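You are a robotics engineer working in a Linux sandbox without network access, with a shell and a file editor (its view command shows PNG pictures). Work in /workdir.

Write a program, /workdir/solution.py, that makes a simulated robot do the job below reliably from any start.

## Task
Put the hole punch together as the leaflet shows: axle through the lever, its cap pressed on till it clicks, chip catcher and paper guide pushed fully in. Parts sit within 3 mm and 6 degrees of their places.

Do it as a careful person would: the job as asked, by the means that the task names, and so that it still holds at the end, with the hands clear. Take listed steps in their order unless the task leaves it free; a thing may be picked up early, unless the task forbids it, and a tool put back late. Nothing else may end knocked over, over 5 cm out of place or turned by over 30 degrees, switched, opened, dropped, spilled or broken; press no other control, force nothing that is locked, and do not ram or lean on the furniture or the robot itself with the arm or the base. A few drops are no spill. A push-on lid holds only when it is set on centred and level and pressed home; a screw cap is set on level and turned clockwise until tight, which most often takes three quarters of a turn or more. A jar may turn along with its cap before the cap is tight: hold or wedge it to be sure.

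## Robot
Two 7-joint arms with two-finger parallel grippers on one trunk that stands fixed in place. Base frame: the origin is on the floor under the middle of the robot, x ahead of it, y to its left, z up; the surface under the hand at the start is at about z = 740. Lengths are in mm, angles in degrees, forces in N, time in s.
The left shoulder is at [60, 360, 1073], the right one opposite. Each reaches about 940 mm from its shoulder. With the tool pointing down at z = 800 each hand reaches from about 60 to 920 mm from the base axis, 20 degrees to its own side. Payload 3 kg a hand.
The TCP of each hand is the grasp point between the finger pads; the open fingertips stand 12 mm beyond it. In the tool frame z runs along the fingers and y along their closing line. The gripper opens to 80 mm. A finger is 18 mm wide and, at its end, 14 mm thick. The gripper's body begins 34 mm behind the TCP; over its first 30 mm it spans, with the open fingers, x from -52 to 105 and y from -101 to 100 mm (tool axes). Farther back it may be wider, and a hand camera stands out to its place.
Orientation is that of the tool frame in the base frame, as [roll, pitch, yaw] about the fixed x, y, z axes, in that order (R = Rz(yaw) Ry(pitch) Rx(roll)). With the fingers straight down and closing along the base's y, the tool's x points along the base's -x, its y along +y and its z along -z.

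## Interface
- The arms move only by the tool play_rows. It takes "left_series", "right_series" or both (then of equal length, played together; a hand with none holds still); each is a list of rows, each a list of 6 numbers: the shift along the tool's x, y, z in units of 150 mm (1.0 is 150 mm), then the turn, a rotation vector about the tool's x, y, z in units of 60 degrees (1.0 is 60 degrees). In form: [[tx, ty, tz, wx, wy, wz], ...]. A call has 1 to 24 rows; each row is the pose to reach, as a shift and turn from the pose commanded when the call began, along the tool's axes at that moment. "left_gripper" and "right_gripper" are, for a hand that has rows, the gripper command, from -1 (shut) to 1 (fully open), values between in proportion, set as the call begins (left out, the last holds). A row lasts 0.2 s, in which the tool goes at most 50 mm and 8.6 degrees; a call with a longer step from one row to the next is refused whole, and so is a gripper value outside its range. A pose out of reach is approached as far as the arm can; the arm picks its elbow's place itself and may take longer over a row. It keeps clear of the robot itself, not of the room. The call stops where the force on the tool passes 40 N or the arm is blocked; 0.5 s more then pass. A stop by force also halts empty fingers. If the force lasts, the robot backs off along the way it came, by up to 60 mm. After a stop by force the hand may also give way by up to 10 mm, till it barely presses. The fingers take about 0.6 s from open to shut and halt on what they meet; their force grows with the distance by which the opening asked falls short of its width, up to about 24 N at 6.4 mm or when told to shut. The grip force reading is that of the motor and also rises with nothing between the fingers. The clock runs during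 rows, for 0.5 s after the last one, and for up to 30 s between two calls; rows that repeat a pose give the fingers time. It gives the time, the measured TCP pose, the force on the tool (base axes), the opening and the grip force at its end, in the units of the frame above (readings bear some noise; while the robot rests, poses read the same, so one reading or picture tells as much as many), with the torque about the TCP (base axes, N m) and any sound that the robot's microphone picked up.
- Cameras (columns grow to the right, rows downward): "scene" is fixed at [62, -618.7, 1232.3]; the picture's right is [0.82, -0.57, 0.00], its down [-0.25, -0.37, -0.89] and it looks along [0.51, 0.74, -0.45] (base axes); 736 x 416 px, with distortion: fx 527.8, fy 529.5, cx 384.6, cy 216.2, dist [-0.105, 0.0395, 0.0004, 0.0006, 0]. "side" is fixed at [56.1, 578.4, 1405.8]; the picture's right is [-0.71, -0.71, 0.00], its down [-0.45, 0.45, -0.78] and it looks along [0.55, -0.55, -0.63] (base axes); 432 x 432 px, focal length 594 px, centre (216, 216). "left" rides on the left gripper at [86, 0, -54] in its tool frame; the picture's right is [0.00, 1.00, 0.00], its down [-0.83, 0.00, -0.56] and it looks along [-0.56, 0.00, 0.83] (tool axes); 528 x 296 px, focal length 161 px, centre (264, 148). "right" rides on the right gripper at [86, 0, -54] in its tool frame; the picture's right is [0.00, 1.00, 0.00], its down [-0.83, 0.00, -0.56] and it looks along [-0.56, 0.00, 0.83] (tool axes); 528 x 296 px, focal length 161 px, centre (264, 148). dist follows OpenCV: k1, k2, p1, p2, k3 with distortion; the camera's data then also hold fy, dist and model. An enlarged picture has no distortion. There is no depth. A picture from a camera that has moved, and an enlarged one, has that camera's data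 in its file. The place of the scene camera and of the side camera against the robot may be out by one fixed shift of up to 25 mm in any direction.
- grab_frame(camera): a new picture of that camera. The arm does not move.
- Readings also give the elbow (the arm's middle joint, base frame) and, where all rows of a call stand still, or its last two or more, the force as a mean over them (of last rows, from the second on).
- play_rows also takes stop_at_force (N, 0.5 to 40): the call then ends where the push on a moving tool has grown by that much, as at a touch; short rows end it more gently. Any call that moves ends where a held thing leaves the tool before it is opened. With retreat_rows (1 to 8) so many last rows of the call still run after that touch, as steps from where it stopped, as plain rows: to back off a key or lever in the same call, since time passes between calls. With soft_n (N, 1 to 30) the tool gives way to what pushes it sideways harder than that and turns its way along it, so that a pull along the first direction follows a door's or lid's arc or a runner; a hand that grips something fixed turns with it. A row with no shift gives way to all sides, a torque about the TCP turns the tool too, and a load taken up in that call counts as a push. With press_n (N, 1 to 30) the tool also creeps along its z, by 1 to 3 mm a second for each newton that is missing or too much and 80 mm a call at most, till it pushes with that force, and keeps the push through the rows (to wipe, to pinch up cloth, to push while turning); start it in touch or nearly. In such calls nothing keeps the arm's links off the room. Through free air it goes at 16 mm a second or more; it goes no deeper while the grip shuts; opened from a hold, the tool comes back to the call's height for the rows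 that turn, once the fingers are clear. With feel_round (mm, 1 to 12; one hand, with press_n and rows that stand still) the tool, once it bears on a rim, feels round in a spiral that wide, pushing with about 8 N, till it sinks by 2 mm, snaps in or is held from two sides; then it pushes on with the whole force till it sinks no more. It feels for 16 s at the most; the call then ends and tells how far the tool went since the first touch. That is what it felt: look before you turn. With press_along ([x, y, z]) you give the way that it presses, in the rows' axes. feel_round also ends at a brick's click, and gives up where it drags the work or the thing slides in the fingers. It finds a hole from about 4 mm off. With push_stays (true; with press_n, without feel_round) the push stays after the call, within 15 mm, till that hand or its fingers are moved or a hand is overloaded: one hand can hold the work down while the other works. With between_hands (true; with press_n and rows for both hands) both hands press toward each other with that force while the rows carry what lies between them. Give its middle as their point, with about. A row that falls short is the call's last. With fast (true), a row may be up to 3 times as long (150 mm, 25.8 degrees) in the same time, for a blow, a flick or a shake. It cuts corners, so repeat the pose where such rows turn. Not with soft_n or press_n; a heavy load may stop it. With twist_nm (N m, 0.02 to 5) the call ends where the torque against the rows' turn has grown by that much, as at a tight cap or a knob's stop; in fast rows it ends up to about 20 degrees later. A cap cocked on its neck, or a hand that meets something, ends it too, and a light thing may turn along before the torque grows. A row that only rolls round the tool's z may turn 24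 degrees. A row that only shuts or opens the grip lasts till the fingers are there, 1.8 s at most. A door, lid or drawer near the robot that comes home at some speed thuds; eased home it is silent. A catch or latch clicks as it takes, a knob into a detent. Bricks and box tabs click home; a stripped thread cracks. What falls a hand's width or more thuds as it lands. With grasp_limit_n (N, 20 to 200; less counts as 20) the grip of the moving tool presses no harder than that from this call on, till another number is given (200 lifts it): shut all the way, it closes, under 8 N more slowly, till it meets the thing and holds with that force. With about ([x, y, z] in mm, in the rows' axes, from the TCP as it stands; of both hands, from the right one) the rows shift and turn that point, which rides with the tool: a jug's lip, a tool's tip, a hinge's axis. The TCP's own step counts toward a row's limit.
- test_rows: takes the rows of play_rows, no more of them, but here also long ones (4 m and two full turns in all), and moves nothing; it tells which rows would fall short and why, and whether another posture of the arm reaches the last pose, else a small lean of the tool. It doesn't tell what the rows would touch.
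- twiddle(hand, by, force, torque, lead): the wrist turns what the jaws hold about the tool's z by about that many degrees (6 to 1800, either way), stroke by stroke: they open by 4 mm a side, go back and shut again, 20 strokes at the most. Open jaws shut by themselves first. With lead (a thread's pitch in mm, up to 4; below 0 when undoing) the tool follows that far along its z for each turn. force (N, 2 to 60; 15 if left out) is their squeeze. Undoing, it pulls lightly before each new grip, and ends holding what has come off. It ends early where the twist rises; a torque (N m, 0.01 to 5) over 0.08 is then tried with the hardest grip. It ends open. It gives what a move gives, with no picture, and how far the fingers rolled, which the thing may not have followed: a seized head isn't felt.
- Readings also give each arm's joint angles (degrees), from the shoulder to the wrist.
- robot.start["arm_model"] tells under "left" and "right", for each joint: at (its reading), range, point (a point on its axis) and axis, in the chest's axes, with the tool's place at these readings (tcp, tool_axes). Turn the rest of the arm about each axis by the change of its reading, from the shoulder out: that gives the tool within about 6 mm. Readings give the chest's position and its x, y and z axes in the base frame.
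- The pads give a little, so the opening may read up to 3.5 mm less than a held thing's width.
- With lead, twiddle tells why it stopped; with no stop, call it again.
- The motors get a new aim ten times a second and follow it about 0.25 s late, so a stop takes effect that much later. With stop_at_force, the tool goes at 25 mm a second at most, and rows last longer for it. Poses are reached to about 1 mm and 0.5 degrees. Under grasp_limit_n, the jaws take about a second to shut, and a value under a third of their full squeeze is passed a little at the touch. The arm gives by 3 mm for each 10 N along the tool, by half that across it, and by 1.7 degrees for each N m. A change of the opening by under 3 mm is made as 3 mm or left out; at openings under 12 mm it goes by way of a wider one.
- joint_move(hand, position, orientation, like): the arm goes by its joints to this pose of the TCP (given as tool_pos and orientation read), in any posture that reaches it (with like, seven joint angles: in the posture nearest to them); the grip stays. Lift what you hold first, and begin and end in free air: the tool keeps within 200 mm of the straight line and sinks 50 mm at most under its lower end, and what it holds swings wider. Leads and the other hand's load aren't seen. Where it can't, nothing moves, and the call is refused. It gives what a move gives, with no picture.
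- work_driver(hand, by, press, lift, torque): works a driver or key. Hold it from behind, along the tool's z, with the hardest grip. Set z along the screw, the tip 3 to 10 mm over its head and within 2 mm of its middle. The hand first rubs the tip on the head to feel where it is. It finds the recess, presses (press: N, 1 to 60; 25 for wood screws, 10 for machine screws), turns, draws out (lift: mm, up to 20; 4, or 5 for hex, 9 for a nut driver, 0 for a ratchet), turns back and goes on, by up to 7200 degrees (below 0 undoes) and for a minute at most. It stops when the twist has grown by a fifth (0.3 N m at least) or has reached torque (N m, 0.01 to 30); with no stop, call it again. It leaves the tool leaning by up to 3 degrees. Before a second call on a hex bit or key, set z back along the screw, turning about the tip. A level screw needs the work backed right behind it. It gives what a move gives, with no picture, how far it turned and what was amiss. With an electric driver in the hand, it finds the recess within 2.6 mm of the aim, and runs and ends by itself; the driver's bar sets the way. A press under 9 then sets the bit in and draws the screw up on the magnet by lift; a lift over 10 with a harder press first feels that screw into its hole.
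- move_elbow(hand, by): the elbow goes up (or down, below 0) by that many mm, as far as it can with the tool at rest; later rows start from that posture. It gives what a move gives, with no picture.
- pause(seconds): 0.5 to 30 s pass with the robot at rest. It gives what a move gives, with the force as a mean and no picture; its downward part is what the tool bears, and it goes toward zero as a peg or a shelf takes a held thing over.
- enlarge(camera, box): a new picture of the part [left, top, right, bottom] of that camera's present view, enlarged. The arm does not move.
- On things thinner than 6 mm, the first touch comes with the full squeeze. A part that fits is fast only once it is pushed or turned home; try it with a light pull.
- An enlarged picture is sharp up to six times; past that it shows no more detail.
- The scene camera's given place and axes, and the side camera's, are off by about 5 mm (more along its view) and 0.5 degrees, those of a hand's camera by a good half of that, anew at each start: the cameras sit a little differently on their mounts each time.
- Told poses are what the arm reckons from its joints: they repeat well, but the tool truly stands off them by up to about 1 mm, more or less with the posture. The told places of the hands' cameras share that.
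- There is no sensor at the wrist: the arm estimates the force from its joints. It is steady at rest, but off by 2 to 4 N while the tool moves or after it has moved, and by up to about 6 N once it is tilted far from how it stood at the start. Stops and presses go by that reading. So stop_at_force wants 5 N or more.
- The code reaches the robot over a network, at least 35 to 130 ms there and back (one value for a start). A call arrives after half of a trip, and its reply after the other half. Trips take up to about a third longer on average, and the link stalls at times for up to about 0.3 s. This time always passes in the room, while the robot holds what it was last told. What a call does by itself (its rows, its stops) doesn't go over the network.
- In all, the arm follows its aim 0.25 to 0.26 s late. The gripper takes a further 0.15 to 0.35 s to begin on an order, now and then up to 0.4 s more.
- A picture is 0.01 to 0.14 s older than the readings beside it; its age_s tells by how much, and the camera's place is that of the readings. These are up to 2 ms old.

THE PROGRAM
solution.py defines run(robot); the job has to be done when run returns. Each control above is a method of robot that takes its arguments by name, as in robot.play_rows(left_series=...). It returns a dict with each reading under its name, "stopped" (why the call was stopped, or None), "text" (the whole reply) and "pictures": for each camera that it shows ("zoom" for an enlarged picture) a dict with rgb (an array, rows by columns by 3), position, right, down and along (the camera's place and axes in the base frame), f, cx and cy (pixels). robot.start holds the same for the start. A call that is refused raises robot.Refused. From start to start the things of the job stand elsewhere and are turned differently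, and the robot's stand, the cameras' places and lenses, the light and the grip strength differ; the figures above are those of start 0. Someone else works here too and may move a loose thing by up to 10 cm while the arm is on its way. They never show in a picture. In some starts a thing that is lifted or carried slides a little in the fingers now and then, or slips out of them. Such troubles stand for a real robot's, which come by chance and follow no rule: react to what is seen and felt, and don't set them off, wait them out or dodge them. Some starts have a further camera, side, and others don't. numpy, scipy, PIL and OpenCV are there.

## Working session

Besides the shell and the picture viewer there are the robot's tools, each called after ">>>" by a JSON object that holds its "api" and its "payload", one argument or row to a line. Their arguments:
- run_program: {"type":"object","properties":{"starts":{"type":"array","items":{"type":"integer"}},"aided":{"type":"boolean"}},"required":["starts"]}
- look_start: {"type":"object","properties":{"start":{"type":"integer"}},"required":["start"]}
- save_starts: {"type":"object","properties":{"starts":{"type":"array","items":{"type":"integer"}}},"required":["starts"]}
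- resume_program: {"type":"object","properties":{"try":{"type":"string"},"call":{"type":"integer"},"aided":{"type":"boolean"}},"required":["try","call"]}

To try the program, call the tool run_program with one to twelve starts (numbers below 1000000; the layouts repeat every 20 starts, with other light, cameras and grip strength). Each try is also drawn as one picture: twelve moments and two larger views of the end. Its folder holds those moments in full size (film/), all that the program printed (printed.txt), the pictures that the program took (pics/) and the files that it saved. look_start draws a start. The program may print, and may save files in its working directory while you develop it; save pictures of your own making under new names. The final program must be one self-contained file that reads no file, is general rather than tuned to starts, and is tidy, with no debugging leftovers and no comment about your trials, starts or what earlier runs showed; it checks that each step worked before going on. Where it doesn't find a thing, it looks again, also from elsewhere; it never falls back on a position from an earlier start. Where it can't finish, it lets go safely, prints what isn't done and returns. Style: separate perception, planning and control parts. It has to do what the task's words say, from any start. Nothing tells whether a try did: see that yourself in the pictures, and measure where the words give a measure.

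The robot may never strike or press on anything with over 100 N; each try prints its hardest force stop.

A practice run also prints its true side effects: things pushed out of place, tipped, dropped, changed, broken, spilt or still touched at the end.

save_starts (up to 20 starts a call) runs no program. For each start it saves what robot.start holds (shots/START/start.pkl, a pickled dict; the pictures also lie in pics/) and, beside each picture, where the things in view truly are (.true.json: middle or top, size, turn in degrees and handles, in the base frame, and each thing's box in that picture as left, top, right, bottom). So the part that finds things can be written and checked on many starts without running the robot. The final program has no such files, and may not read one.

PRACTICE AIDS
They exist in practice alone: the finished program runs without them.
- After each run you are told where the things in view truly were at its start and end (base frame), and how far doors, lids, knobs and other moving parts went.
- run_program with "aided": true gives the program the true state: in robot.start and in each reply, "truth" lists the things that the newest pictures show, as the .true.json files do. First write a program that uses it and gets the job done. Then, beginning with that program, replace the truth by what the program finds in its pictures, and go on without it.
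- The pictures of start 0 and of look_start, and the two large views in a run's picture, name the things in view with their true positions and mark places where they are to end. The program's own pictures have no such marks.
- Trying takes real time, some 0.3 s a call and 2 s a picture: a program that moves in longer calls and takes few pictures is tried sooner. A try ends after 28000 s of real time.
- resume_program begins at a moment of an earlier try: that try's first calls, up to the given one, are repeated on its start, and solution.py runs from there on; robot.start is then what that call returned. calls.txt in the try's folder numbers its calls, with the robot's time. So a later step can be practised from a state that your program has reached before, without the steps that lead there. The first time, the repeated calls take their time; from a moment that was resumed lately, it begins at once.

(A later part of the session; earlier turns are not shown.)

```bash
cd /workdir/dev; cat src/50_cell.py src/40_arm.py src/22_scene.py
```

```text
# ======================================================================================================================
# Control: both arms at the table
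# ======================================================================================================================

def cube(centres, half):
    """The corners of a box round each of the points."""
    return (np.reshape(centres, (-1, 1, 3)) + half * np.array(list(itertools.product((-1, 1), repeat=3)))).reshape(-1, 3)


class Cell:
    """The two arms and what is known of the table; moves among the things and looks at them."""

    def __init__(self, robot):
        self.arms = left, right = Arm(robot, "left"), Arm(robot, "right")
        left.other, right.other = right, left
        self.scene = Scene()

    def travel(self, arm, target, terrain=None, tolerance=6):
        """Takes a hand to a pose, over whatever is in the way; failing that, from a fresh start at its home."""
        terrain = terrain or Terrain(self.scene)
        arm.withdraw()
        for attempt in range(2):
            if attempt:
                self.park(arm, terrain)
            poses = plan_route(arm, terrain, target)
            if poses:
                self.follow(arm, poses)
                if max(gap(arm.tool, target)) < tolerance:
                    return
        arm.shunned.append(target)
        raise Setback("the arm does not get there")

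    @staticmethod
    def follow(arm, poses, **options):
        arm.station = object()
        stopped = arm.play(poses + poses[-1:] * 2, **options)
        if stopped:
            raise Setback(f"a move was stopped: {stopped}")
        arm.raise_elbow()

    def park(self, arm, terrain=None, yielding=False):
        """Takes a hand home; the other one makes way first if it must and is free to."""
        arm.withdraw()
        for attempt in range(4):
            if gap(arm.tool, arm.home)[0] < 10:
                break
            terrain, other = terrain or Terrain(self.scene), arm.other
            poses = plan_route(arm, terrain, arm.home)
            if poses is None and not (yielding or other.load or other.way_out is not None):
                self.park(other, terrain, True)
                poses = plan_route(arm, terrain, arm.home)
            if poses and attempt < 2:
                self.follow(arm, poses)
            else:
                poses = attempt < 2 and plan_route(arm, terrain, arm.home, 5)
                if not poses:
                    arm.shift(max(950 - arm.tool[2, 3], 0) * Z, stop_at_force=12)
                self.follow(arm, poses or joint_route(arm, arm.parked, arm.home), stop_at_force=12)
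        if gap(arm.tool, arm.home)[0] > 100:
            raise Setback("the arm does not get home")
        if np.abs(arm.angles - arm.parked).max() > 40:
            arm.straighten()

    def nearer_arm(self, point):
        """The arm on the point's side, with the other one out of its way."""
        arm = self.arms[0 if point[1] > 0.6 * self.scene.board[1, 3] else 1]
        self.park(arm.other)
        return arm

    def picture(self, arm, points):
        return arm.view(arm.enlargement(*arm.framing(points)), self.scene.solids())

    def viewpoints(self, arm, terrain, focus, subjects, distance, eyes=(), way=np.zeros(3)):
        """Tool poses from which a camera sees the subjects well, at the distance or farther off; the best first."""
        other = arm.other
        _, joints, _ = other.kinematics.forward(other.angles[None])
        forearm = Shape()
        forearm.round(joints[0, 3], joints[0, 4], 65, edges=False)
        blockers = self.scene.solids() + other.solids() + [(SHAPES["camera"], other.tool), (forearm.finish(), np.eye(4))]
        tools = plan_views(arm, terrain, focus, subjects, blockers, eyes, way, distance + np.array([0, 55, 120]))
        if not len(tools):
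            raise Setback("there is no place to look from")
        return tools

    def face(self, arm, terrain, tools):
        """Takes a hand near enough to the first of the viewpoints that it can get to."""
        arm.withdraw()
        for tool in tools[:6]:
            poses = plan_route(arm, terrain, tool)
            if poses:
                self.follow(arm, poses)
                distance, angle = gap(arm.tool, tool)
                if distance < 40 and angle < 20:
                    return
                self.park(arm, terrain)
        self.travel(arm, tools[0], terrain, 40)

    def tour(self, arm, focus, subjects, distance, eyes=(), way=np.zeros(3)):
        """Stops at two viewpoints on different sides of the subjects, the better one last."""
        terrain = Terrain(self.scene)
        best = self.viewpoints(arm, terrain, focus, subjects, distance, eyes, way)
        second = self.viewpoints(arm, terrain, focus, subjects, distance, [*eyes, apply(best[0], MOUNT[:3, 3])], way)
        for tools in (second, best):
            self.face(arm, terrain, tools)
            yield

    def two_views(self, arm, focus, subjects, zone, distance, eyes=()):
        return [self.picture(arm, zone) for _ in self.tour(arm, focus, subjects, distance, eyes)][::-1]

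    def get_bearings(self):
        """Calibrates the cameras and finds the frame roughly."""
        for arm in self.arms:
            arm.shift(max(1100 - arm.tool[2, 3], 0) * Z)
            self.follow(arm, between(arm.tool, hand_pose((560, arm.side * 260, 1130), 0, -21)))
            arm.calibrate()
        for x in (560, 400, 700):
            for arm in self.arms:
                self.follow(arm, between(arm.tool, hand_pose((x, arm.side * 260, 1130), 0, -21)))
            spot = blue_spot([arm.wide_view() for arm in self.arms], TABLE_HEIGHT + BOARD_THICKNESS)
            if spot is not None:
                return spot
        raise Setback("the frame is not to be seen")

    def survey(self):
        """Finds the frame and all loose parts from above, and the first time also what stands about them."""
        scene, first = self.scene, self.scene.board is None
        centre = self.get_bearings() - 50 * X if first else scene.board[:3, 3] - 20 * X
        for arm in sorted(self.arms, key=lambda arm: arm.side * (arm.tool[1, 3] - centre[1])):
            target = hand_pose(centre + (0, arm.side * 170, 380), 0, -21)
            if first:
                self.follow(arm, between(arm.tool, target))
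            else:
                self.travel(arm, target, tolerance=20)
            arm.jaws(80)
        wides = [arm.wide_view() for arm in self.arms]
        views = [arm.view(arm.mosaic((37, 100, 163))) for arm in self.arms]
        frame = find_frame(scene, views, blue_spot(wides, centre[2]))
        if frame is None:
            raise Setback("the frame is not to be seen")
        if first:
            scene.board, scene.first_frame = find_board(views, frame), frame
            scene.leaflet, scene.clutter = find_leaflet(scene, wides), find_clutter(scene, wides)
        scene.move_frame(frame)
        find_parts(scene, views)

    def search_at(self, spot, kind):
        """Looks for a kind of part round a spot, from close by."""
        arm, terrain = self.nearer_arm(spot), Terrain(self.scene)
        try:
            self.face(arm, terrain, self.viewpoints(arm, terrain, spot, [(SHAPES["patch"], pose(spot), np.inf)], 250))
        except Setback:
            return
        view = arm.view(arm.mosaic((94, 157)), self.scene.solids())
        add_parts(self.scene, kind, [top_view(self.scene, view, spot - 150, spot + 150, spot[2] + 6)], 0.25)

    def inspect(self, thing):
        """Looks at a loose part from two sides; tells whether it is there, and corrects its pose."""
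        zone = cube(apply(thing.pose, thing.shape.corners), 10)
        subjects = [(thing.shape, thing.pose, np.inf)]
        views = self.two_views(self.nearer_arm(thing.middle), thing.middle, subjects, zone, 155 + thing.shape.extent)
        found = recognise(self.scene, thing, views)
        thing.pose, thing.share = self.scene.snap(thing.kind, found.pose), found.share
        return found.share > (0.16 if thing.kind == "cap" else 0.25) and self.scene.has_room_for(thing)

    def confirm(self, kind):
        """A loose part of this kind that a close look bears out, if there is one."""
        for thing in self.scene.loose(kind):
            if self.inspect(thing):
                return thing
            self.scene.dismiss(thing)
        return None


# ======================================================================================================================
# Control: one arm
# ======================================================================================================================

ROWS = 24
RELIEF = 0.2


class Setback(Exception):
    """Something did not go as planned."""


class Arm:
    """An arm with its gripper and camera.

    `load` is the body that it holds, `way_out` the pose by which it leaves, and `shunned` are poses that it did not reach.
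    """

    def __init__(self, robot, hand):
        self.robot, self.hand = robot, hand
        self.side = 1 if hand == "left" else -1
        self.kinematics = Kinematics(robot.start, hand)
        self.home = hand_pose((430, self.side * 440, 1100), -self.side * 25, -15)
        self.parked = self.kinematics.postures(self.home[None])[0][0]
        self.mount, self.station, self.shunned = MOUNT, object(), []
        self.load = self.way_out = self.other = None
        self.read(robot.start)

    def read(self, reply):
        rotation = Rotation.from_euler("xyz", reply[self.hand + "_orientation"], degrees=True).as_matrix()
        self.tool = pose(reply[self.hand + "_tool_pos"], rotation)
        self.angles = np.array(reply[self.hand + "_joint angles"], float)
        self.opening = reply[self.hand + "_gripper_width"]
        self.force = np.array(reply[self.hand + "_force"], float)

    def call(self, control, **arguments):
        """Runs one of the robot's controls; returns why it was stopped, if it was."""
        try:
            self.reply = control(**arguments)
        except self.robot.Refused as refusal:
            raise Setback(f"a move was refused: {refusal}") from refusal
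        for arm in (self, self.other):
            arm.read(self.reply)
        return self.reply["stopped"]

    def series(self, poses):
        return {self.hand + "_series": [(as_six(inverse(self.tool) @ p) / np.repeat([150, 60], 3)).tolist() for p in poses]}

    def play(self, poses, **options):
        """Moves through poses, as far as the arm keeps up with them; returns why it was stopped, if it was."""
        for first in range(0, len(poses), ROWS):
            distance, angle = gap(self.tool, poses[first])
            if distance > 49.5 or angle > 8.5:
                break
            stopped = self.call(self.robot.play_rows, **self.series(poses[first:first + ROWS]), **options)
            if stopped:
                return stopped
        return None

    def press(self, shift, other_shift, force):
        """Moves both hands at once, until one of them pushes with the force; tells whether there was a click."""
        def move(shares, shifts, **options):
            for arm, offset in zip((self, self.other), shifts):
                options |= arm.series([shifted(arm.tool, share * offset) for share in shares])
            return self.call(self.robot.play_rows, **options)

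        stopped = move(np.arange(1, ROWS + 1) / ROWS, (shift, other_shift), stop_at_force=force)
        clicked = self.clicked()
        if not stopped:
            move((0.5, 1), (RELIEF * self.force, RELIEF * self.other.force))
        return clicked or self.clicked()

    def clicked(self):
        return any(sound in str(self.reply.get("heard")) for sound in ("snap", "click"))

    def line(self, target, step=30.0, **options):
        return self.play(between(self.tool, target, step, step / 4) + [target], **options)

    def shift(self, offset, step=30.0, **options):
        return self.line(shifted(self.tool, offset), step, **options)

    def reach(self, target, step=10.0, **options):
        """Moves straight to a pose nearby and takes up what is left of the way."""
        stopped = self.line(target, step, **options)
        for _ in range(2):
            distance, angle = gap(self.tool, target)
            if not stopped and distance + 2 * angle > 0.6:
                stopped = self.line(target, step, **options)
        return stopped

    def withdraw(self):
        """Backs out of a tight place, if it is in one."""
        way_out, self.way_out = self.way_out, None
        if way_out is not None:
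            self.line(way_out, 8)

    def raise_elbow(self):
        """Brings the elbow back up if it has swung far to one side."""
        for _ in range(3):
            if 45 < abs(self.angles[2]) < 135 and abs(self.angles[1]) > 20:
                self.call(self.robot.move_elbow, hand=self.hand, by=300)

    def straighten(self):
        """At home, takes up the usual posture again."""
        angles = Rotation.from_matrix(self.home[:3, :3]).as_euler("xyz", degrees=True)
        self.call(self.robot.joint_move, hand=self.hand, position=self.home[:3, 3].tolist(),
                  orientation=angles.tolist(), like=self.parked.tolist())

    def jaws(self, opening):
        self.play([self.tool] * 3, **{self.hand + "_gripper": float(np.clip(opening / 40 - 1, -1, 1))})

    def balls(self):
        return self.kinematics.balls(self.angles, self.load)

    def solids(self):
        """The hand's shapes and poses, with its load."""
        opening = round(self.opening)
        return [(fingers_shape(opening), self.tool), (SHAPES["palm"], self.tool)] + (
            [(self.load.shape, self.tool @ self.load.pose)] if self.load else [])

    def enlargement(self, centre, zoom):
        half = np.round(WIDE_SIZE / zoom / 2)
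        centre = np.round(np.clip(centre, half, WIDE_SIZE - half))
        box = [int(v) for v in np.r_[centre - half, centre + half]]
        return self.robot.enlarge(camera=self.hand, box=box)["pictures"]["zoom"]

    def mosaic(self, rows):
        """One sharp picture from a pair of enlargements at each of these rows of the camera's view."""
        return stitch([self.enlargement((column, row), 4) for row in rows for column in (204, 324)])

    def framing(self, points):
        """The middle and the zoom of the largest enlargement that shows these points."""
        local = apply(inverse(self.tool @ self.mount), points)
        pixels = np.clip(WIDE_SIZE / 2 + WIDE_FOCAL * local[:, :2] / np.maximum(local[:, 2:], 20), 0, WIDE_SIZE)
        zoom = np.min(WIDE_SIZE / (np.ptp(pixels, axis=0) + 4))
        return (pixels.min(axis=0) + pixels.max(axis=0)) / 2, np.clip(zoom, 1.2, 6)

    def view(self, picture, blockers=()):
        tools = {arm.hand: arm.tool for arm in (self, self.other)}
        blockers = list(blockers) + self.solids() + self.other.solids() + [(SHAPES["camera"], self.other.tool)]
        return View(picture, self.tool @ self.mount, tools, self.station, blockers)

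    def wide_view(self):
        return self.view(self.robot.grab_frame(camera=self.hand)["pictures"][self.hand])

    def calibrate(self):
        """Finds the camera's true pose on the tool from pictures of the fingers."""
        shots = []
        for opening, zoom in ((14, 4.0), (80, 2.3)):
            self.jaws(opening)
            self.play([self.tool] * 3)
            shots.append((View(self.enlargement((264, 218), zoom), np.eye(4)), self.opening))
        self.mount = fit_mount(shots)


# ======================================================================================================================
# Perception: what is known of the scene
# ======================================================================================================================

KIT = {"lever": 1, "catcher": 1, "guide": 1, "axle": 1, "pin": 2, "cap": 1, "spring": 2}
KIT_ORDER = {kind: rank for rank, kind in enumerate(KIT)}
ROUND = ("spring", "pin", "axle", "cap")
SMALL = ("spring", "pin", "cap")
BALANCE = {"lever": 30, "catcher": 85, "guide": 85, "axle": 93, "pin": 35, "cap": 9, "spring": 10}
UPRIGHT = turn(Y, -90)
TABLE_HEIGHT = 740.0


class Thing:
    """A part of the kit; once it is fitted, it has a `seat` on the frame and is `short` of home by so much."""

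    def __init__(self, kind, place):
        self.kind, self.pose, self.shape = kind, place, SHAPES[kind]
        self.evidence = self.share = self.short = 0.0
        self.seat, self.clicked = None, False

    @property
    def middle(self):
        return apply(self.pose, self.shape.middle)

    def overlaps(self, other):
        return any(np.mean(a.shape.distance(apply(inverse(a.pose) @ b.pose, b.shape.skin())) < 2.5) > 0.3
                   for a, b in ((self, other), (other, self)))


def levelled(kind, place):
    """A round part's pose, spun about its axis so that its y is horizontal."""
    if kind not in ROUND:
        return place
    side, top = across(place[:3, 0])
    return pose(place[:3, 3], np.column_stack([place[:3, 0], side, top]))


def end_for_end(kind, place):
    return place @ pose(2 * SHAPES[kind].middle[0] * X) @ turn(Z, 180)


def flattened(place, height):
    """The pose of something that stands flat at a height."""
    return pose((*place[:2, 3], height)) @ turn(Z, np.degrees(np.arctan2(place[1, 0], place[0, 0])))


class Scene:
    """The board, the frame, the parts and the things that stand about them."""

    def __init__(self):
        self.board = self.frame = self.first_frame = self.leaflet = None
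        self.clutter = self.bumps = np.zeros((0, 3))
        self.things, self.mistakes = [], []

    @property
    def table(self):
        return self.board[2, 3] - BOARD_THICKNESS

    def move_frame(self, place):
        self.frame = flattened(place, self.board[2, 3])
        for thing in self.things:
            if thing.seat is not None:
                thing.pose = self.frame @ thing.seat.before(thing.short)

    def loose(self, kind):
        return [thing for thing in self.things if thing.kind == kind and thing.seat is None]

    def fitted(self, kind):
        return [thing for thing in self.things if thing.kind == kind and thing.seat is not None]

    def free_seats(self, kind):
        return [seat for seat in SEATS[kind] if not any(thing.seat is seat for thing in self.things)]

    def dismiss(self, thing):
        """Forgets a part that is not there, and keeps it from being found again."""
        self.things.remove(thing)
        self.mistakes.append(thing)

    def forgive(self):
        """Forgets the finds that were dismissed and the places at which the fingers met something."""
        self.mistakes, self.bumps = [], self.bumps[:0]

    def solids(self, without=()):
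        """Shapes and poses of what stands on the board."""
        parts = [(thing.shape, thing.pose) for thing in self.things if thing not in without]
        return [(SHAPES["frame"], self.frame)] + parts + [(SHAPES["bushings"], self.board)]

    def surroundings(self):
        return [(SHAPES["board"], self.board)] + [(SHAPES["leaflet"], self.leaflet)] * (self.leaflet is not None)

    def has_room_for(self, thing):
        """Whether a loose part at its pose would be outside the frame and the larger parts."""
        skin = apply(thing.pose, thing.shape.skin())
        small = [other for other in self.things if other is thing or KIT_ORDER[other.kind] > KIT_ORDER[thing.kind]]
        return all(np.mean(shape.distance(apply(inverse(place), skin)) < -1.5) < 0.15
                   for shape, place in self.solids(small)[:-1])

    def ground(self, points, inset=0.0):
        """The height of the table, board or frame under each point."""
        heights = [SHAPES[kind].heights(apply(inverse(place), points), inset) + place[2, 3]
                   for kind, place in (("board", self.board), ("frame", self.frame))]
        return np.maximum(np.max(heights, axis=0), self.table)

    def settle(self, kind, place, tipping=24):
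        """The pose in which a part comes to rest if it is let down from this one and may tip by so much."""
        balance, axis = apply(place, BALANCE[kind] * X), across(place[:3, 0])[0]
        poses = [shifted(turn(axis, pitch) @ shifted(place, -balance), balance) for pitch in np.arange(-tipping, tipping + 1, 2.0)]
        points = np.array([apply(p, np.vstack([SHAPES[kind].corners, SHAPES[kind].skin(7.0)])) for p in poses])
        hover = (points[..., 2] - self.ground(points.reshape(-1, 3), 1.5).reshape(len(poses), -1)).min(axis=1)
        return shifted(poses[hover.argmax()], -hover.max() * Z)

    def snap(self, kind, place):
        """A small part's pose, put right where it is nearly upright or nearly at rest on the ground."""
        if kind not in SMALL:
            return place
        middle, upright = SHAPES[kind].middle, abs(place[2, 0]) > 0.95
        if upright:
            place = pose(apply(place, middle)) @ turn(Y, -90 * np.sign(place[2, 0])) @ pose(-middle)
        settled = self.settle(kind, levelled(kind, place), 0 if upright else 6)
        return settled if np.linalg.norm(apply(settled, middle) - apply(place, middle)) < 3.5 else place
```

```bash
cd /workdir/dev; cat src/20_edges.py; cat ld.py tr.py
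```

```text
# ======================================================================================================================
# Perception: pictures and the fitting of shapes to their edges
# ======================================================================================================================

CHANCE = 0.2
DRIFT, STEADY = np.repeat([1.0, 0.15], 3), np.repeat([0.2, 0.1], 3)


def sample(image, pixels):
    """The image's values at a two-dimensional array of pixels."""
    return cv2.remap(image, pixels.astype(np.float32), None, cv2.INTER_LINEAR, borderMode=cv2.BORDER_REPLICATE)


def tint(name, rgb):
    """Whether colours, balanced so that the table is grey, are of the named kind."""
    red, green, blue = np.moveaxis(rgb + 0.04, -1, 0)
    if name == "red":
        return (red > 1.7 * green) & (red > 1.7 * blue)
    if name == "gold":
        return (blue < 0.56 * green) & (green > 0.66 * red)
    if name == "blue":
        return (blue > 1.45 * red) & (blue > 1.15 * green)
    if name == "teal":
        return (green > 1.45 * red) & (blue < 1.15 * green)
    if name == "steel":
        return (red < 1.35 * blue) & (green < 1.25 * blue)
    plain = np.abs(np.log(red / blue)) + np.abs(np.log(green ** 2 / red / blue)) < 0.42
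    return plain & (green < 0.62) if name == "black" else plain


def grain(rgb):
    """How the grain of a picture grows with its brightness."""
    return np.sqrt(rgb.mean(axis=-1) + 8) / 8


def edge_field(rgb):
    """Each pixel's edge as a complex number: its strength (0 to 1), and twice the angle of its normal."""
    slopes = np.gradient(rgb, axis=1) + 1j * np.gradient(rgb, axis=0)
    doubled = (slopes ** 2).sum(axis=2) / grain(rgb) ** 2
    size = np.abs(doubled).astype(np.float32)
    field = doubled / (cv2.dilate(size, np.ones((3, 3))) + max(20 * np.median(size), 6))
    return (cv2.GaussianBlur(np.dstack([field.real, field.imag]), (0, 0), 0.7) @ (1, 1j)).astype(np.complex64)


def hidden(points, eye, blockers, own=None):
    """Whether any of the shapes, other than the points' own, lies between each point and the eye."""
    result = np.zeros(len(points), bool)
    rays = unit(points - eye)
    for shape, place in blockers:
        middle = apply(place, shape.middle) - eye
        near = np.flatnonzero(np.linalg.norm(np.cross(rays, middle), axis=1) < shape.extent)
        if shape is not own and len(near):
            back = inverse(place)
            result[near] |= shape.hides(apply(back, points[near]), apply(back, eye))
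    return result


class Layer:
    """An image in which edges are sought."""

    def __init__(self, rgb):
        self.rgb, self.fields = rgb, {}
        self.smooth = cv2.GaussianBlur(rgb, (0, 0), 0.8)
        slope = np.linalg.norm(cv2.blur(self.smooth[:, 2:] - self.smooth[:, :-2], (1, 5)), axis=2) / 2
        self.noise = max(float(np.percentile(slope / grain(self.smooth[:, 1:-1]), 40)), 0.3)

    def edges(self, shrink):
        """The edge field of the picture made smaller by a whole factor."""
        if shrink not in self.fields:
            height, width = np.array(self.rgb.shape[:2]) // shrink
            small = cv2.resize(self.rgb[:height * shrink, :width * shrink], (width, height), interpolation=cv2.INTER_AREA)
            self.fields[shrink] = edge_field(cv2.GaussianBlur(small, (0, 0), 0.8))
        return self.fields[shrink]

    def edges_near(self, pixels, normals, reach, stride):
        """Offsets and strengths (0 to 1) of the edges that cross each normal within a reach, at a stride of pixels."""
        if ("smooth", stride) not in self.fields:
            self.fields["smooth", stride] = cv2.GaussianBlur(self.rgb, (0, 0), 0.8 * stride)
        count = int(np.ceil(reach / stride)) + 2
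        steps = np.arange(-count, count + 1) * stride
        sideways = normals[:, None, ::-1] * (stride, -stride)
        lines = pixels[:, None] + normals[:, None] * steps[:, None]
        profile = sum(sample(self.fields["smooth", stride], lines + k * sideways) for k in (-2.4, -1.2, 0, 1.2, 2.4))
        slope = np.linalg.norm(profile[:, 2:] - profile[:, :-2], axis=2) / 10
        before, here, after = slope[:, :-2], slope[:, 1:-1], slope[:, 2:]
        peak = (here >= before) & (here > after)
        offsets = steps[2:-2] + np.where(peak, 0.5 * stride * (before - after) / np.minimum(before - 2 * here + after, -1e-6), 0)
        contrast = np.maximum(here / self.noise / grain(profile[:, 2:-2] / 5) - 1.8, 0)
        return offsets, peak * contrast / (contrast + 3)


class View(Layer):
    """A picture, its camera, and the shapes that are known to stand in its way.

    `tools` holds both hands' poses at that time; pictures from one posture of an arm have the same `station`.
    """

    def __init__(self, picture, camera=None, tools=None, station=None, blockers=()):
        super().__init__(np.asarray(picture["rgb"], np.float32))
        self.camera, self.tools, self.station, self.blockers = camera, tools, station, blockers
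        self.focal = picture["f"]
        self.centre = np.array([picture["cx"], picture["cy"]]) - 0.5
        self.size = np.array(self.rgb.shape[1::-1])

    @property
    def matte(self):
        """The picture without narrow gleams and with its brightness evened out, so that shadows fade and colours stay."""
        if "matte" not in self.fields:
            shade, disc = self.rgb.mean(axis=2), cv2.getStructuringElement(cv2.MORPH_ELLIPSE, (int(self.focal / 50) | 1,) * 2)
            dull = np.minimum(shade + 1, 1.1 * cv2.morphologyEx(cv2.GaussianBlur(shade, (0, 0), 0.7), cv2.MORPH_OPEN, disc) + 3)
            self.fields["matte"] = Layer(self.rgb * (dull / (shade + 1) * (110 / (dull + 10)) ** 0.65)[..., None])
        return self.fields["matte"]

    def tinted(self, name):
        if name not in self.fields:
            self.fields[name] = cv2.blur(tint(name, self.smooth / self.grey).astype(np.float32), (3, 3))
        return self.fields[name]

    def pixels(self, local):
        return self.centre + self.focal * local[..., :2] / np.maximum(local[..., 2:], 1e-3)

    def project(self, points):
        return self.pixels(apply(inverse(self.camera), points))

    def holds(self, pixels, border=3):
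        return np.all((pixels >= border) & (pixels <= self.size - 1 - border), axis=-1)

    def rays(self, pixels):
        flat = (np.asarray(pixels, float) - self.centre) / self.focal
        return unit(np.concatenate([flat, np.ones_like(flat[..., :1])], axis=-1) @ self.camera[:3, :3].T)

    def on_level(self, pixels, height):
        """Where the pixels' rays meet a horizontal plane."""
        rays, eye = self.rays(pixels), self.camera[:3, 3]
        return eye + rays * (height - eye[2]) / np.minimum(rays[..., 2:], -1e-3)

    def grey(self):
        """The colour that the most nearly neutral part of the picture has."""
        pixels = self.smooth[::6, ::6].reshape(-1, 3) + 1
        cast = np.ptp(np.log(pixels), axis=1)
        return np.median(pixels[cast <= max(0.3, np.percentile(cast, 10))], axis=0)


class Outline:
    """The edge samples of a shape that a view shows."""

    def __init__(self, view, shape, relative):
        """`relative` is the shape's pose in the camera's frame."""
        self.view, self.layer = view, view.matte if shape.shiny else view
        self.shape, self.relative = shape, relative
        eye = inverse(relative)[:3, 3]
        points = shape.edge_points(eye)
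        local = apply(relative, points)
        pixels = view.pixels(local)
        tangents = (view.pixels(local + 0.01 * shape.tangents @ relative[:3, :3].T) - pixels) / 0.01
        length = np.linalg.norm(tangents, axis=1) * local[:, 2] / view.focal
        chosen = np.flatnonzero(view.holds(pixels) & (local[:, 2] > 20) & (length > 0.25))
        chosen = chosen[~shape.hides(points[chosen], eye)]
        self.chosen = chosen[~hidden(apply(view.camera, local[chosen]), view.camera[:3, 3], view.blockers, shape)]
        self.points, self.pixels = points[self.chosen], pixels[self.chosen]
        self.normals = unit(tangents[self.chosen, ::-1] * (1, -1))
        self.sharp = self.chosen < shape.sharp
        self.lengths = length[self.chosen] * shape.spacing
        self.scale = view.focal / (np.median(local[self.chosen, 2]) if len(self.chosen) else 200)

    def slide(self, radius, colour=None):
        """Slides the outline by up to so many mm: the most evidence for it, the share of it seen there, and the shift."""
        if len(self.chosen) < 5:
            return 0.0, 0.0, np.zeros(2)
        shrink = max(1, round(self.scale / 1.8))
        steps = np.arange(-int(radius * self.scale / shrink), int(radius * self.scale / shrink) + 1)
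        shifts = np.array(list(itertools.product(steps, steps)))
        shares, length = self.edge_shares(self.pixels + shrink * shifts[:, None], shrink)
        if colour:
            filled, area = self.colour_shares(shifts * shrink, colour)
            shares = shares * np.minimum(1, filled / (0.45 if colour in ("grey", "steel") else 0.75))
            length = length + (0 if colour in ("grey", "steel") else 0.3 * area * filled)
        evidence = (shares - CHANCE) * length
        best = evidence.argmax()
        return evidence[best], shares[best], shifts[best] * shrink

    def colour_shares(self, shifts, colour):
        """For each shift, the share of the shape's area that has the colour; and that area."""
        cell = max(2.0, self.shape.extent / 15)
        local = apply(self.relative, self.shape.skin(cell))
        pixels = self.view.pixels(local)
        blocked = hidden(apply(self.view.camera, local), self.view.camera[:3, 3], self.view.blockers, self.shape)
        pixels = pixels[self.view.holds(pixels) & ~blocked]
        pixels = pixels[np.unique(np.round(pixels / self.scale / cell) @ (1, 1j), return_index=True)[1]]
        if not len(pixels):
            return np.zeros(len(shifts)), 0.0
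        pixels = pixels.mean(axis=0) + 0.92 * (pixels - pixels.mean(axis=0))
        return sample(self.view.tinted(colour), pixels + shifts[:, None]).mean(axis=1), len(pixels) * cell ** 2

    def edge_shares(self, pixels, shrink):
        """For each placing of the samples, the share of the outline that edges bear out; and the outline's length.

        Edges along and across the outline's main direction must both be there, so that a mere line counts little.
        """
        field = self.layer.edges(shrink)
        spots = np.clip((pixels + 0.5) / shrink, 0, np.array(field.shape[::-1]) - 1).astype(int)
        apart = (self.pixels[:, None] - self.pixels) / self.scale
        twins = np.exp(-np.einsum("ijk,ik->ij", apart, self.normals) ** 2 - (apart ** 2).sum(axis=2) / 16)
        crowd = twins * (self.normals @ self.normals.T) ** 2 @ self.lengths / (4 * np.sqrt(np.pi))
        weights = self.lengths / np.maximum(crowd, 1)
        doubled = (self.normals @ (1, -1j)) ** 2
        lengthwise = (1 + np.cos(np.angle(doubled) - np.angle(weights @ doubled))) / 2
        support = (field[spots[..., 1], spots[..., 0]] * doubled).real
        shares = [np.maximum(support @ (weights * part), 0) / (weights @ part + 1) for part in (lengthwise, 1 - lengthwise)]
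        length = weights @ np.where(self.sharp, 1, 0.4)
        return np.sqrt(shares[0] * shares[1]) * weights.sum() / max(length, 1e-6), length


class Sighting(Outline):
    """An outline with each sample matched to an edge of the picture."""

    def __init__(self, view, shape, relative, distance):
        """Edges are sought within the distance, in mm."""
        super().__init__(view, shape, relative)
        stride = max(1, round(2 * self.scale / shape.detail) / 2)
        self.reach = reach = max(distance * self.scale, 2.5 * stride)
        self.offsets = self.strengths = np.zeros(0)
        if len(self.chosen):
            offsets, strengths = self.layer.edges_near(self.pixels, self.normals, reach, stride)
            best = np.argmax(strengths * np.exp(-0.5 * (offsets / (0.6 * reach)) ** 2), axis=1)[:, None]
            self.offsets = np.take_along_axis(offsets, best, 1)[:, 0]
            self.strengths = np.take_along_axis(strengths, best, 1)[:, 0] * self.sharp

    def misses(self, shape, relative):
        """How far, in pixels, the samples are from their edges with the shape at this pose."""
        points = shape.edge_points(inverse(relative)[:3, 3], self.chosen)
        moved = self.view.pixels(apply(relative, points)) - self.pixels
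        return np.sum(moved * self.normals, axis=1) - self.offsets


def fit_edges(arrange, spreads, distances, start=None):
    """Finds the numbers that lay shapes onto the edges of pictures.

    `arrange(numbers)` lists (view, shape, pose in the camera's frame); `spreads` tell how far from zero each number
    is expected to be; `distances` are how far edges are sought in each round.
    """
    spreads = np.asarray(spreads, float)
    numbers = np.zeros(len(spreads)) if start is None else np.array(start, float)
    for distance in distances:
        items = arrange(numbers)
        sightings = [Sighting(*item, distance) for item in items]
        misses = np.concatenate([-s.offsets for s in sightings])
        strengths = np.concatenate([s.strengths * s.shape.trust for s in sightings])
        reach = np.concatenate([np.full(len(s.offsets), s.reach) for s in sightings])
        columns = []
        for probe in np.eye(len(numbers)) * 0.01:
            moved = [s.misses(new[1], new[2]) if new[1] is not old[1] or np.any(new[2] != old[2]) else -s.offsets
                     for s, old, new in zip(sightings, items, arrange(numbers + probe))]
            columns.append((np.concatenate(moved) - misses) / 0.01)
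        slopes = np.array(columns).T
        step = np.zeros(len(numbers))
        for scale in (0.8, 0.45, 0.3):
            weights = strengths / (1 + ((misses + slopes @ step) / (scale * reach)) ** 2) ** 2 / (0.7 + 0.35 * reach) ** 2
            normal = slopes.T @ (slopes * weights[:, None]) + np.diag(spreads ** -2.0)
            step = -np.linalg.solve(normal, slopes.T @ (weights * misses) + numbers / spreads ** 2)
        numbers = numbers + step
    return numbers


def grid(limits, steps):
    axes = [np.arange(-int(limit / step), int(limit / step) + 1) * step for limit, step in zip(limits, steps)]
    return np.array(list(itertools.product(*axes)))


class Body:
    """A shape whose pose is sought; with a hand, the pose is relative to that hand's tool.

    The spreads tell how far it may be off along and about the axes of the base, at the shape's middle, or of the tool.
    """

    def __init__(self, shape, place, spreads, hand=None):
        self.shape, self.pose, self.spreads, self.hand = shape, place, spreads, hand

    def moved(self, six):
        pivot = np.zeros(3) if self.hand else apply(self.pose, self.shape.middle)
        return shifted(nudge(six) @ shifted(self.pose, -pivot), pivot)

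    def carrier(self, view):
        """The frame in which the pose is given, as seen from the view's camera."""
        return inverse(view.camera) @ (view.tools[self.hand] if self.hand else np.eye(4))

    def outline(self, view):
        return Outline(view, self.shape, self.carrier(view) @ self.pose)

    def search(self, views, limits, steps, blur, doubt=0.05):
        """Tries a grid of poses, as `choose` does; `doubt` is the share of the evidence that is lost at each limit."""
        sixes = grid(limits, steps)
        weights = np.exp(-doubt * np.sum((sixes / np.maximum(limits, 1)) ** 2, axis=1))
        return self.choose(views, np.array([self.moved(six) for six in sixes]), blur, weights)

    def choose(self, views, poses, blur, weights=1.0):
        """Moves to the best of the poses; edges count within about `blur` mm.

        Returns the three best that are well apart, each with the evidence for it.
        """
        evidence, found = np.zeros(len(poses)), []
        for view in views:
            outline = self.outline(view)
            if len(outline.chosen) >= 5:
                relative = self.carrier(view) @ poses
                pixels = view.pixels(outline.points @ relative[:, :3, :3].transpose(0, 2, 1) + relative[:, None, :3, 3])
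                shares, length = outline.edge_shares(pixels, max(1, round(outline.scale * blur / 1.5)))
                evidence += shares * length
        evidence, corners = evidence * weights, poses[:, :3] @ np.insert(self.shape.corners[::3], 3, 1, axis=1).T
        while len(found) < 3 and evidence.max() >= 0:
            best = evidence.argmax()
            found.append((poses[best], evidence[best]))
            evidence[np.linalg.norm(corners - corners[best], axis=1).max(axis=1) < 3 * blur] = -1
        self.pose = found[0][0]
        return found

    def has_slid(self, before, after):
        """Whether the edges on the body differ between two pictures from the camera of the hand that holds it."""
        points = apply(self.pose, self.shape.skin(max(1.0, self.shape.extent / 40)))
        for view in (before, after):
            local = apply(self.carrier(view), points)
            blocked = hidden(apply(view.camera, local), view.camera[:3, 3], view.blockers, self.shape)
            points = points[view.holds(view.pixels(local)) & ~blocked]
        if len(points) < 20:
            return True

        def edges(view, slide):
            local = apply(self.carrier(view) @ nudge(slide), points)
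            shrink = max(1, round(view.focal / np.median(local[:, 2]) / 3))
            field = view.edges(shrink)
            return unit(sample(np.dstack([field.real, field.imag]), (view.pixels(local)[None] + 0.5) / shrink - 0.5).ravel())

        slides = [(x, 0, z, 0, swing, 0) for x, z, swing in itertools.product((0, -1.5, 1.5), (0, -1.5, 1.5), (0, -2, 2))]
        likeness = np.array([edges(after, slide) for slide in slides]) @ edges(before, slides[0])
        return likeness[0] < max(0.55, likeness.max() - 0.04)

    def support(self, views):
        """The length of the outline that the pictures bear out, and the length that is in view."""
        outlines = [self.outline(view) for view in views]
        lengths = [outline.lengths.sum() for outline in outlines]
        return np.dot([outline.slide(0.6)[1] for outline in outlines], lengths), max(sum(lengths), 30)

    def share(self, views):
        """The share of the visible outline that the pictures bear out."""
        return operator.truediv(*self.support(views))


def register(views, body, trusted):
    """Shifts the body, and the camera of each station but the trusted one, until all views show it in one place."""
    outlines, views, shifts = [body.outline(view) for view in views], [copy.copy(view) for view in views], {}
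    for station in {view.station for view in views}:
        best = max((outline for outline in outlines if outline.view.station == station), key=lambda o: o.lengths.sum())
        evidence, _, shift = best.slide(4.0)
        shifts[station] = (evidence > 5) * best.view.camera[:3, :2] @ shift / best.scale
    body.pose = shifted(body.pose, shifts[trusted])
    for view in views:
        view.camera = shifted(view.camera, shifts[trusted] - shifts[view.station])
    return views


def refine(views, bodies, distances, trusted=None):
    """Fits bodies to pictures together, and returns the views with their cameras corrected.

    A camera's place is off a little with each posture of its arm; the trusted station is the reference.
    """
    stations = list(dict.fromkeys(view.station for view in views))
    carriers = [[body.carrier(view) for body in bodies] for view in views]

    def arrange(numbers):
        sixes = numbers.reshape(-1, 6)
        places = [body.moved(six) for body, six in zip(bodies, sixes)]
        drifts = dict(zip(stations, map(nudge, sixes[len(bodies):])))
        return [(view, body.shape, drifts[view.station] @ carrier @ place)
                for view, row in zip(views, carriers) for body, carrier, place in zip(bodies, row, places)]

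    spreads = [body.spreads for body in bodies] + [STEADY if station == trusted else DRIFT for station in stations]
    sixes = fit_edges(arrange, np.concatenate(spreads), distances).reshape(-1, 6)
    for body, six in zip(bodies, sixes):
        body.pose = body.moved(six)
    views = [copy.copy(view) for view in views]
    for view in views:
        view.camera = view.camera @ inverse(nudge(sixes[len(bodies) + stations.index(view.station)]))
    return views
from lib import *
def mkscene(t):
    sc=Scene();sc.frame,sc.board,sc.leaflet,sc.clutter,th=t
    for k,p,s in th:
        x=Thing(k,p);sc.things.append(x)
        if s: x.seat=min(SEATS[k],key=lambda q:np.linalg.norm((sc.frame@q.pose)[:3,3]-p[:3,3]))
    return sc
def mkviews(vs):
    return [View(v,v['camera'],v['tools'],v['station'],[(SHAPES[k] if isinstance(k,str) else fingers_shape(round(k)),p) for k,p in v['blockers']]) for v in vs]
def rl(run,name):
    f=sorted(glob.glob('/workdir/runs/'+run+'*/'+name+'*.pkl'))[-1];return pickle.load(open(f,'rb'))
def show(views,bodies,name='/tmp/m.png',cols=3):
    ims=[]
    for v in views:
        im=np.clip(v.rgb[:,:,::-1]*min(2.0,120/v.rgb.mean()),0,255).astype(np.uint8).copy()
        for b in bodies:
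            s=Sighting(v,b.shape,b.carrier(v)@b.pose,0.3)
            for p,o,w in zip(s.pixels,s.offsets,s.strengths):
                cv2.circle(im,(int(p[0]*8),int(p[1]*8)),7,(0,255,0) if abs(o)<1.3 and w>0.1 else (255,0,255),-1,cv2.LINE_AA,3)
        ims.append(cv2.resize(im,(528,296))[::-1,::-1])
    return ims
def sheet(ims,cols=3,name='/tmp/m.png'):
    ims=list(ims)+[0*ims[0]]*(-len(ims)%cols)
    cv2.imwrite(name,np.vstack([np.hstack(ims[i:i+cols]) for i in range(0,len(ims),cols)]))
def pic(run,n):
    f=glob.glob('/workdir/runs/%s*/pics/%03d_*.png'%(run,n))[0];c=json.load(open(f[:-4]+'.json'));c['rgb']=cv2.imread(f)[:,:,::-1].copy();return c
def told(c): return pose(c['position'],Rotation.from_matrix(np.column_stack([c['right'],c['down'],c['along']])).as_matrix())
# scenes from the saved truth
from t11 import *
import json
NAMES={'return spring':'spring','punch pin':'pin','punch lever':'lever','lever axle':'axle','chip catcher':'catcher','paper guide':'guide','axle cap':'cap'}
OFF={'spring':90,'pin':270,'lever':270,'axle':90,'catcher':0,'guide':180,'cap':214}
def truth(s):
    T={}
    for f in glob.glob(f'/workdir/shots/{s%20}/pics/*.true.json'):
        for t in json.load(open(f))['things']:
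            if 'centre' in t: T[t['name'],tuple(t['centre'])]=t
    return list(T.values())
def true_scene(s):
    T=truth(s);g=lambda n:next((t for t in T if t['name']==n),None)
    sc=Scene();f=g('punch frame')['centre'];sc.frame=pose((f[0],f[1],748));sc.board=pose((f[0]-30,f[1],748))
    l=g('hole punch leaflet');sc.leaflet=pose((l['centre'][0]-96,l['centre'][1],740))@turn(Z,l['yaw']+90) if l else pose((f[0]+140,f[1],740))
    ref,_=load(22);sc.clutter=ref.clutter+np.r_[(sc.frame-ref.frame)[:2,3],0]
    for t in T:
        k=NAMES.get(t['name'])
        if not k: continue
        R=turn(Z,t['yaw']+OFF[k]);m=SHAPES[k].middle
        if k=='pin': R=R@turn(Y,t['tilt']-90)
        if k=='spring' and t['tilt']<20: R=UPRIGHT
        if k=='lever' and t['tilt']>2: R=R@turn(Y,t['tilt'])
        if k in RESTS: P=sc.board@RESTS[k]
        else:
            P=pose(t['centre'])@R@pose(-m)
            if k=='pin' and t['tilt']<20: pass
            elif k=='pin': P=sc.settle(k,P,2)
            else: P=sc.settle(k,P,0 if k=='spring' else 12)
        sc.things.append(Thing(k,P))
    return sc,mkarms(s)
def hmap(sc):
    te=Terrain(sc);im=cv2.applyColorMap(np.clip((te.heights-735)*2.5,0,255).astype(np.uint8),cv2.COLORMAP_JET)
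    for t in sc.things:
        if t.kind in('spring','pin'):
            for q in apply(t.pose,t.shape.skin(1.5)): im[te.cells(q)]=(255,255,255) if t.kind=='spring' else (0,200,255)
    return im[200:750,250:1150][::-1,::-1].copy()
if __name__=='__main__':
    ims=[]
    for s in range(20):
        sc,_=true_scene(s);im=cv2.resize(hmap(sc),(468,286),interpolation=cv2.INTER_AREA);cv2.putText(im,'%d n%d'%(s,len(sc.things)),(4,20),0,.7,(255,255,255),2);ims.append(im)
    sheet(ims,4)
```

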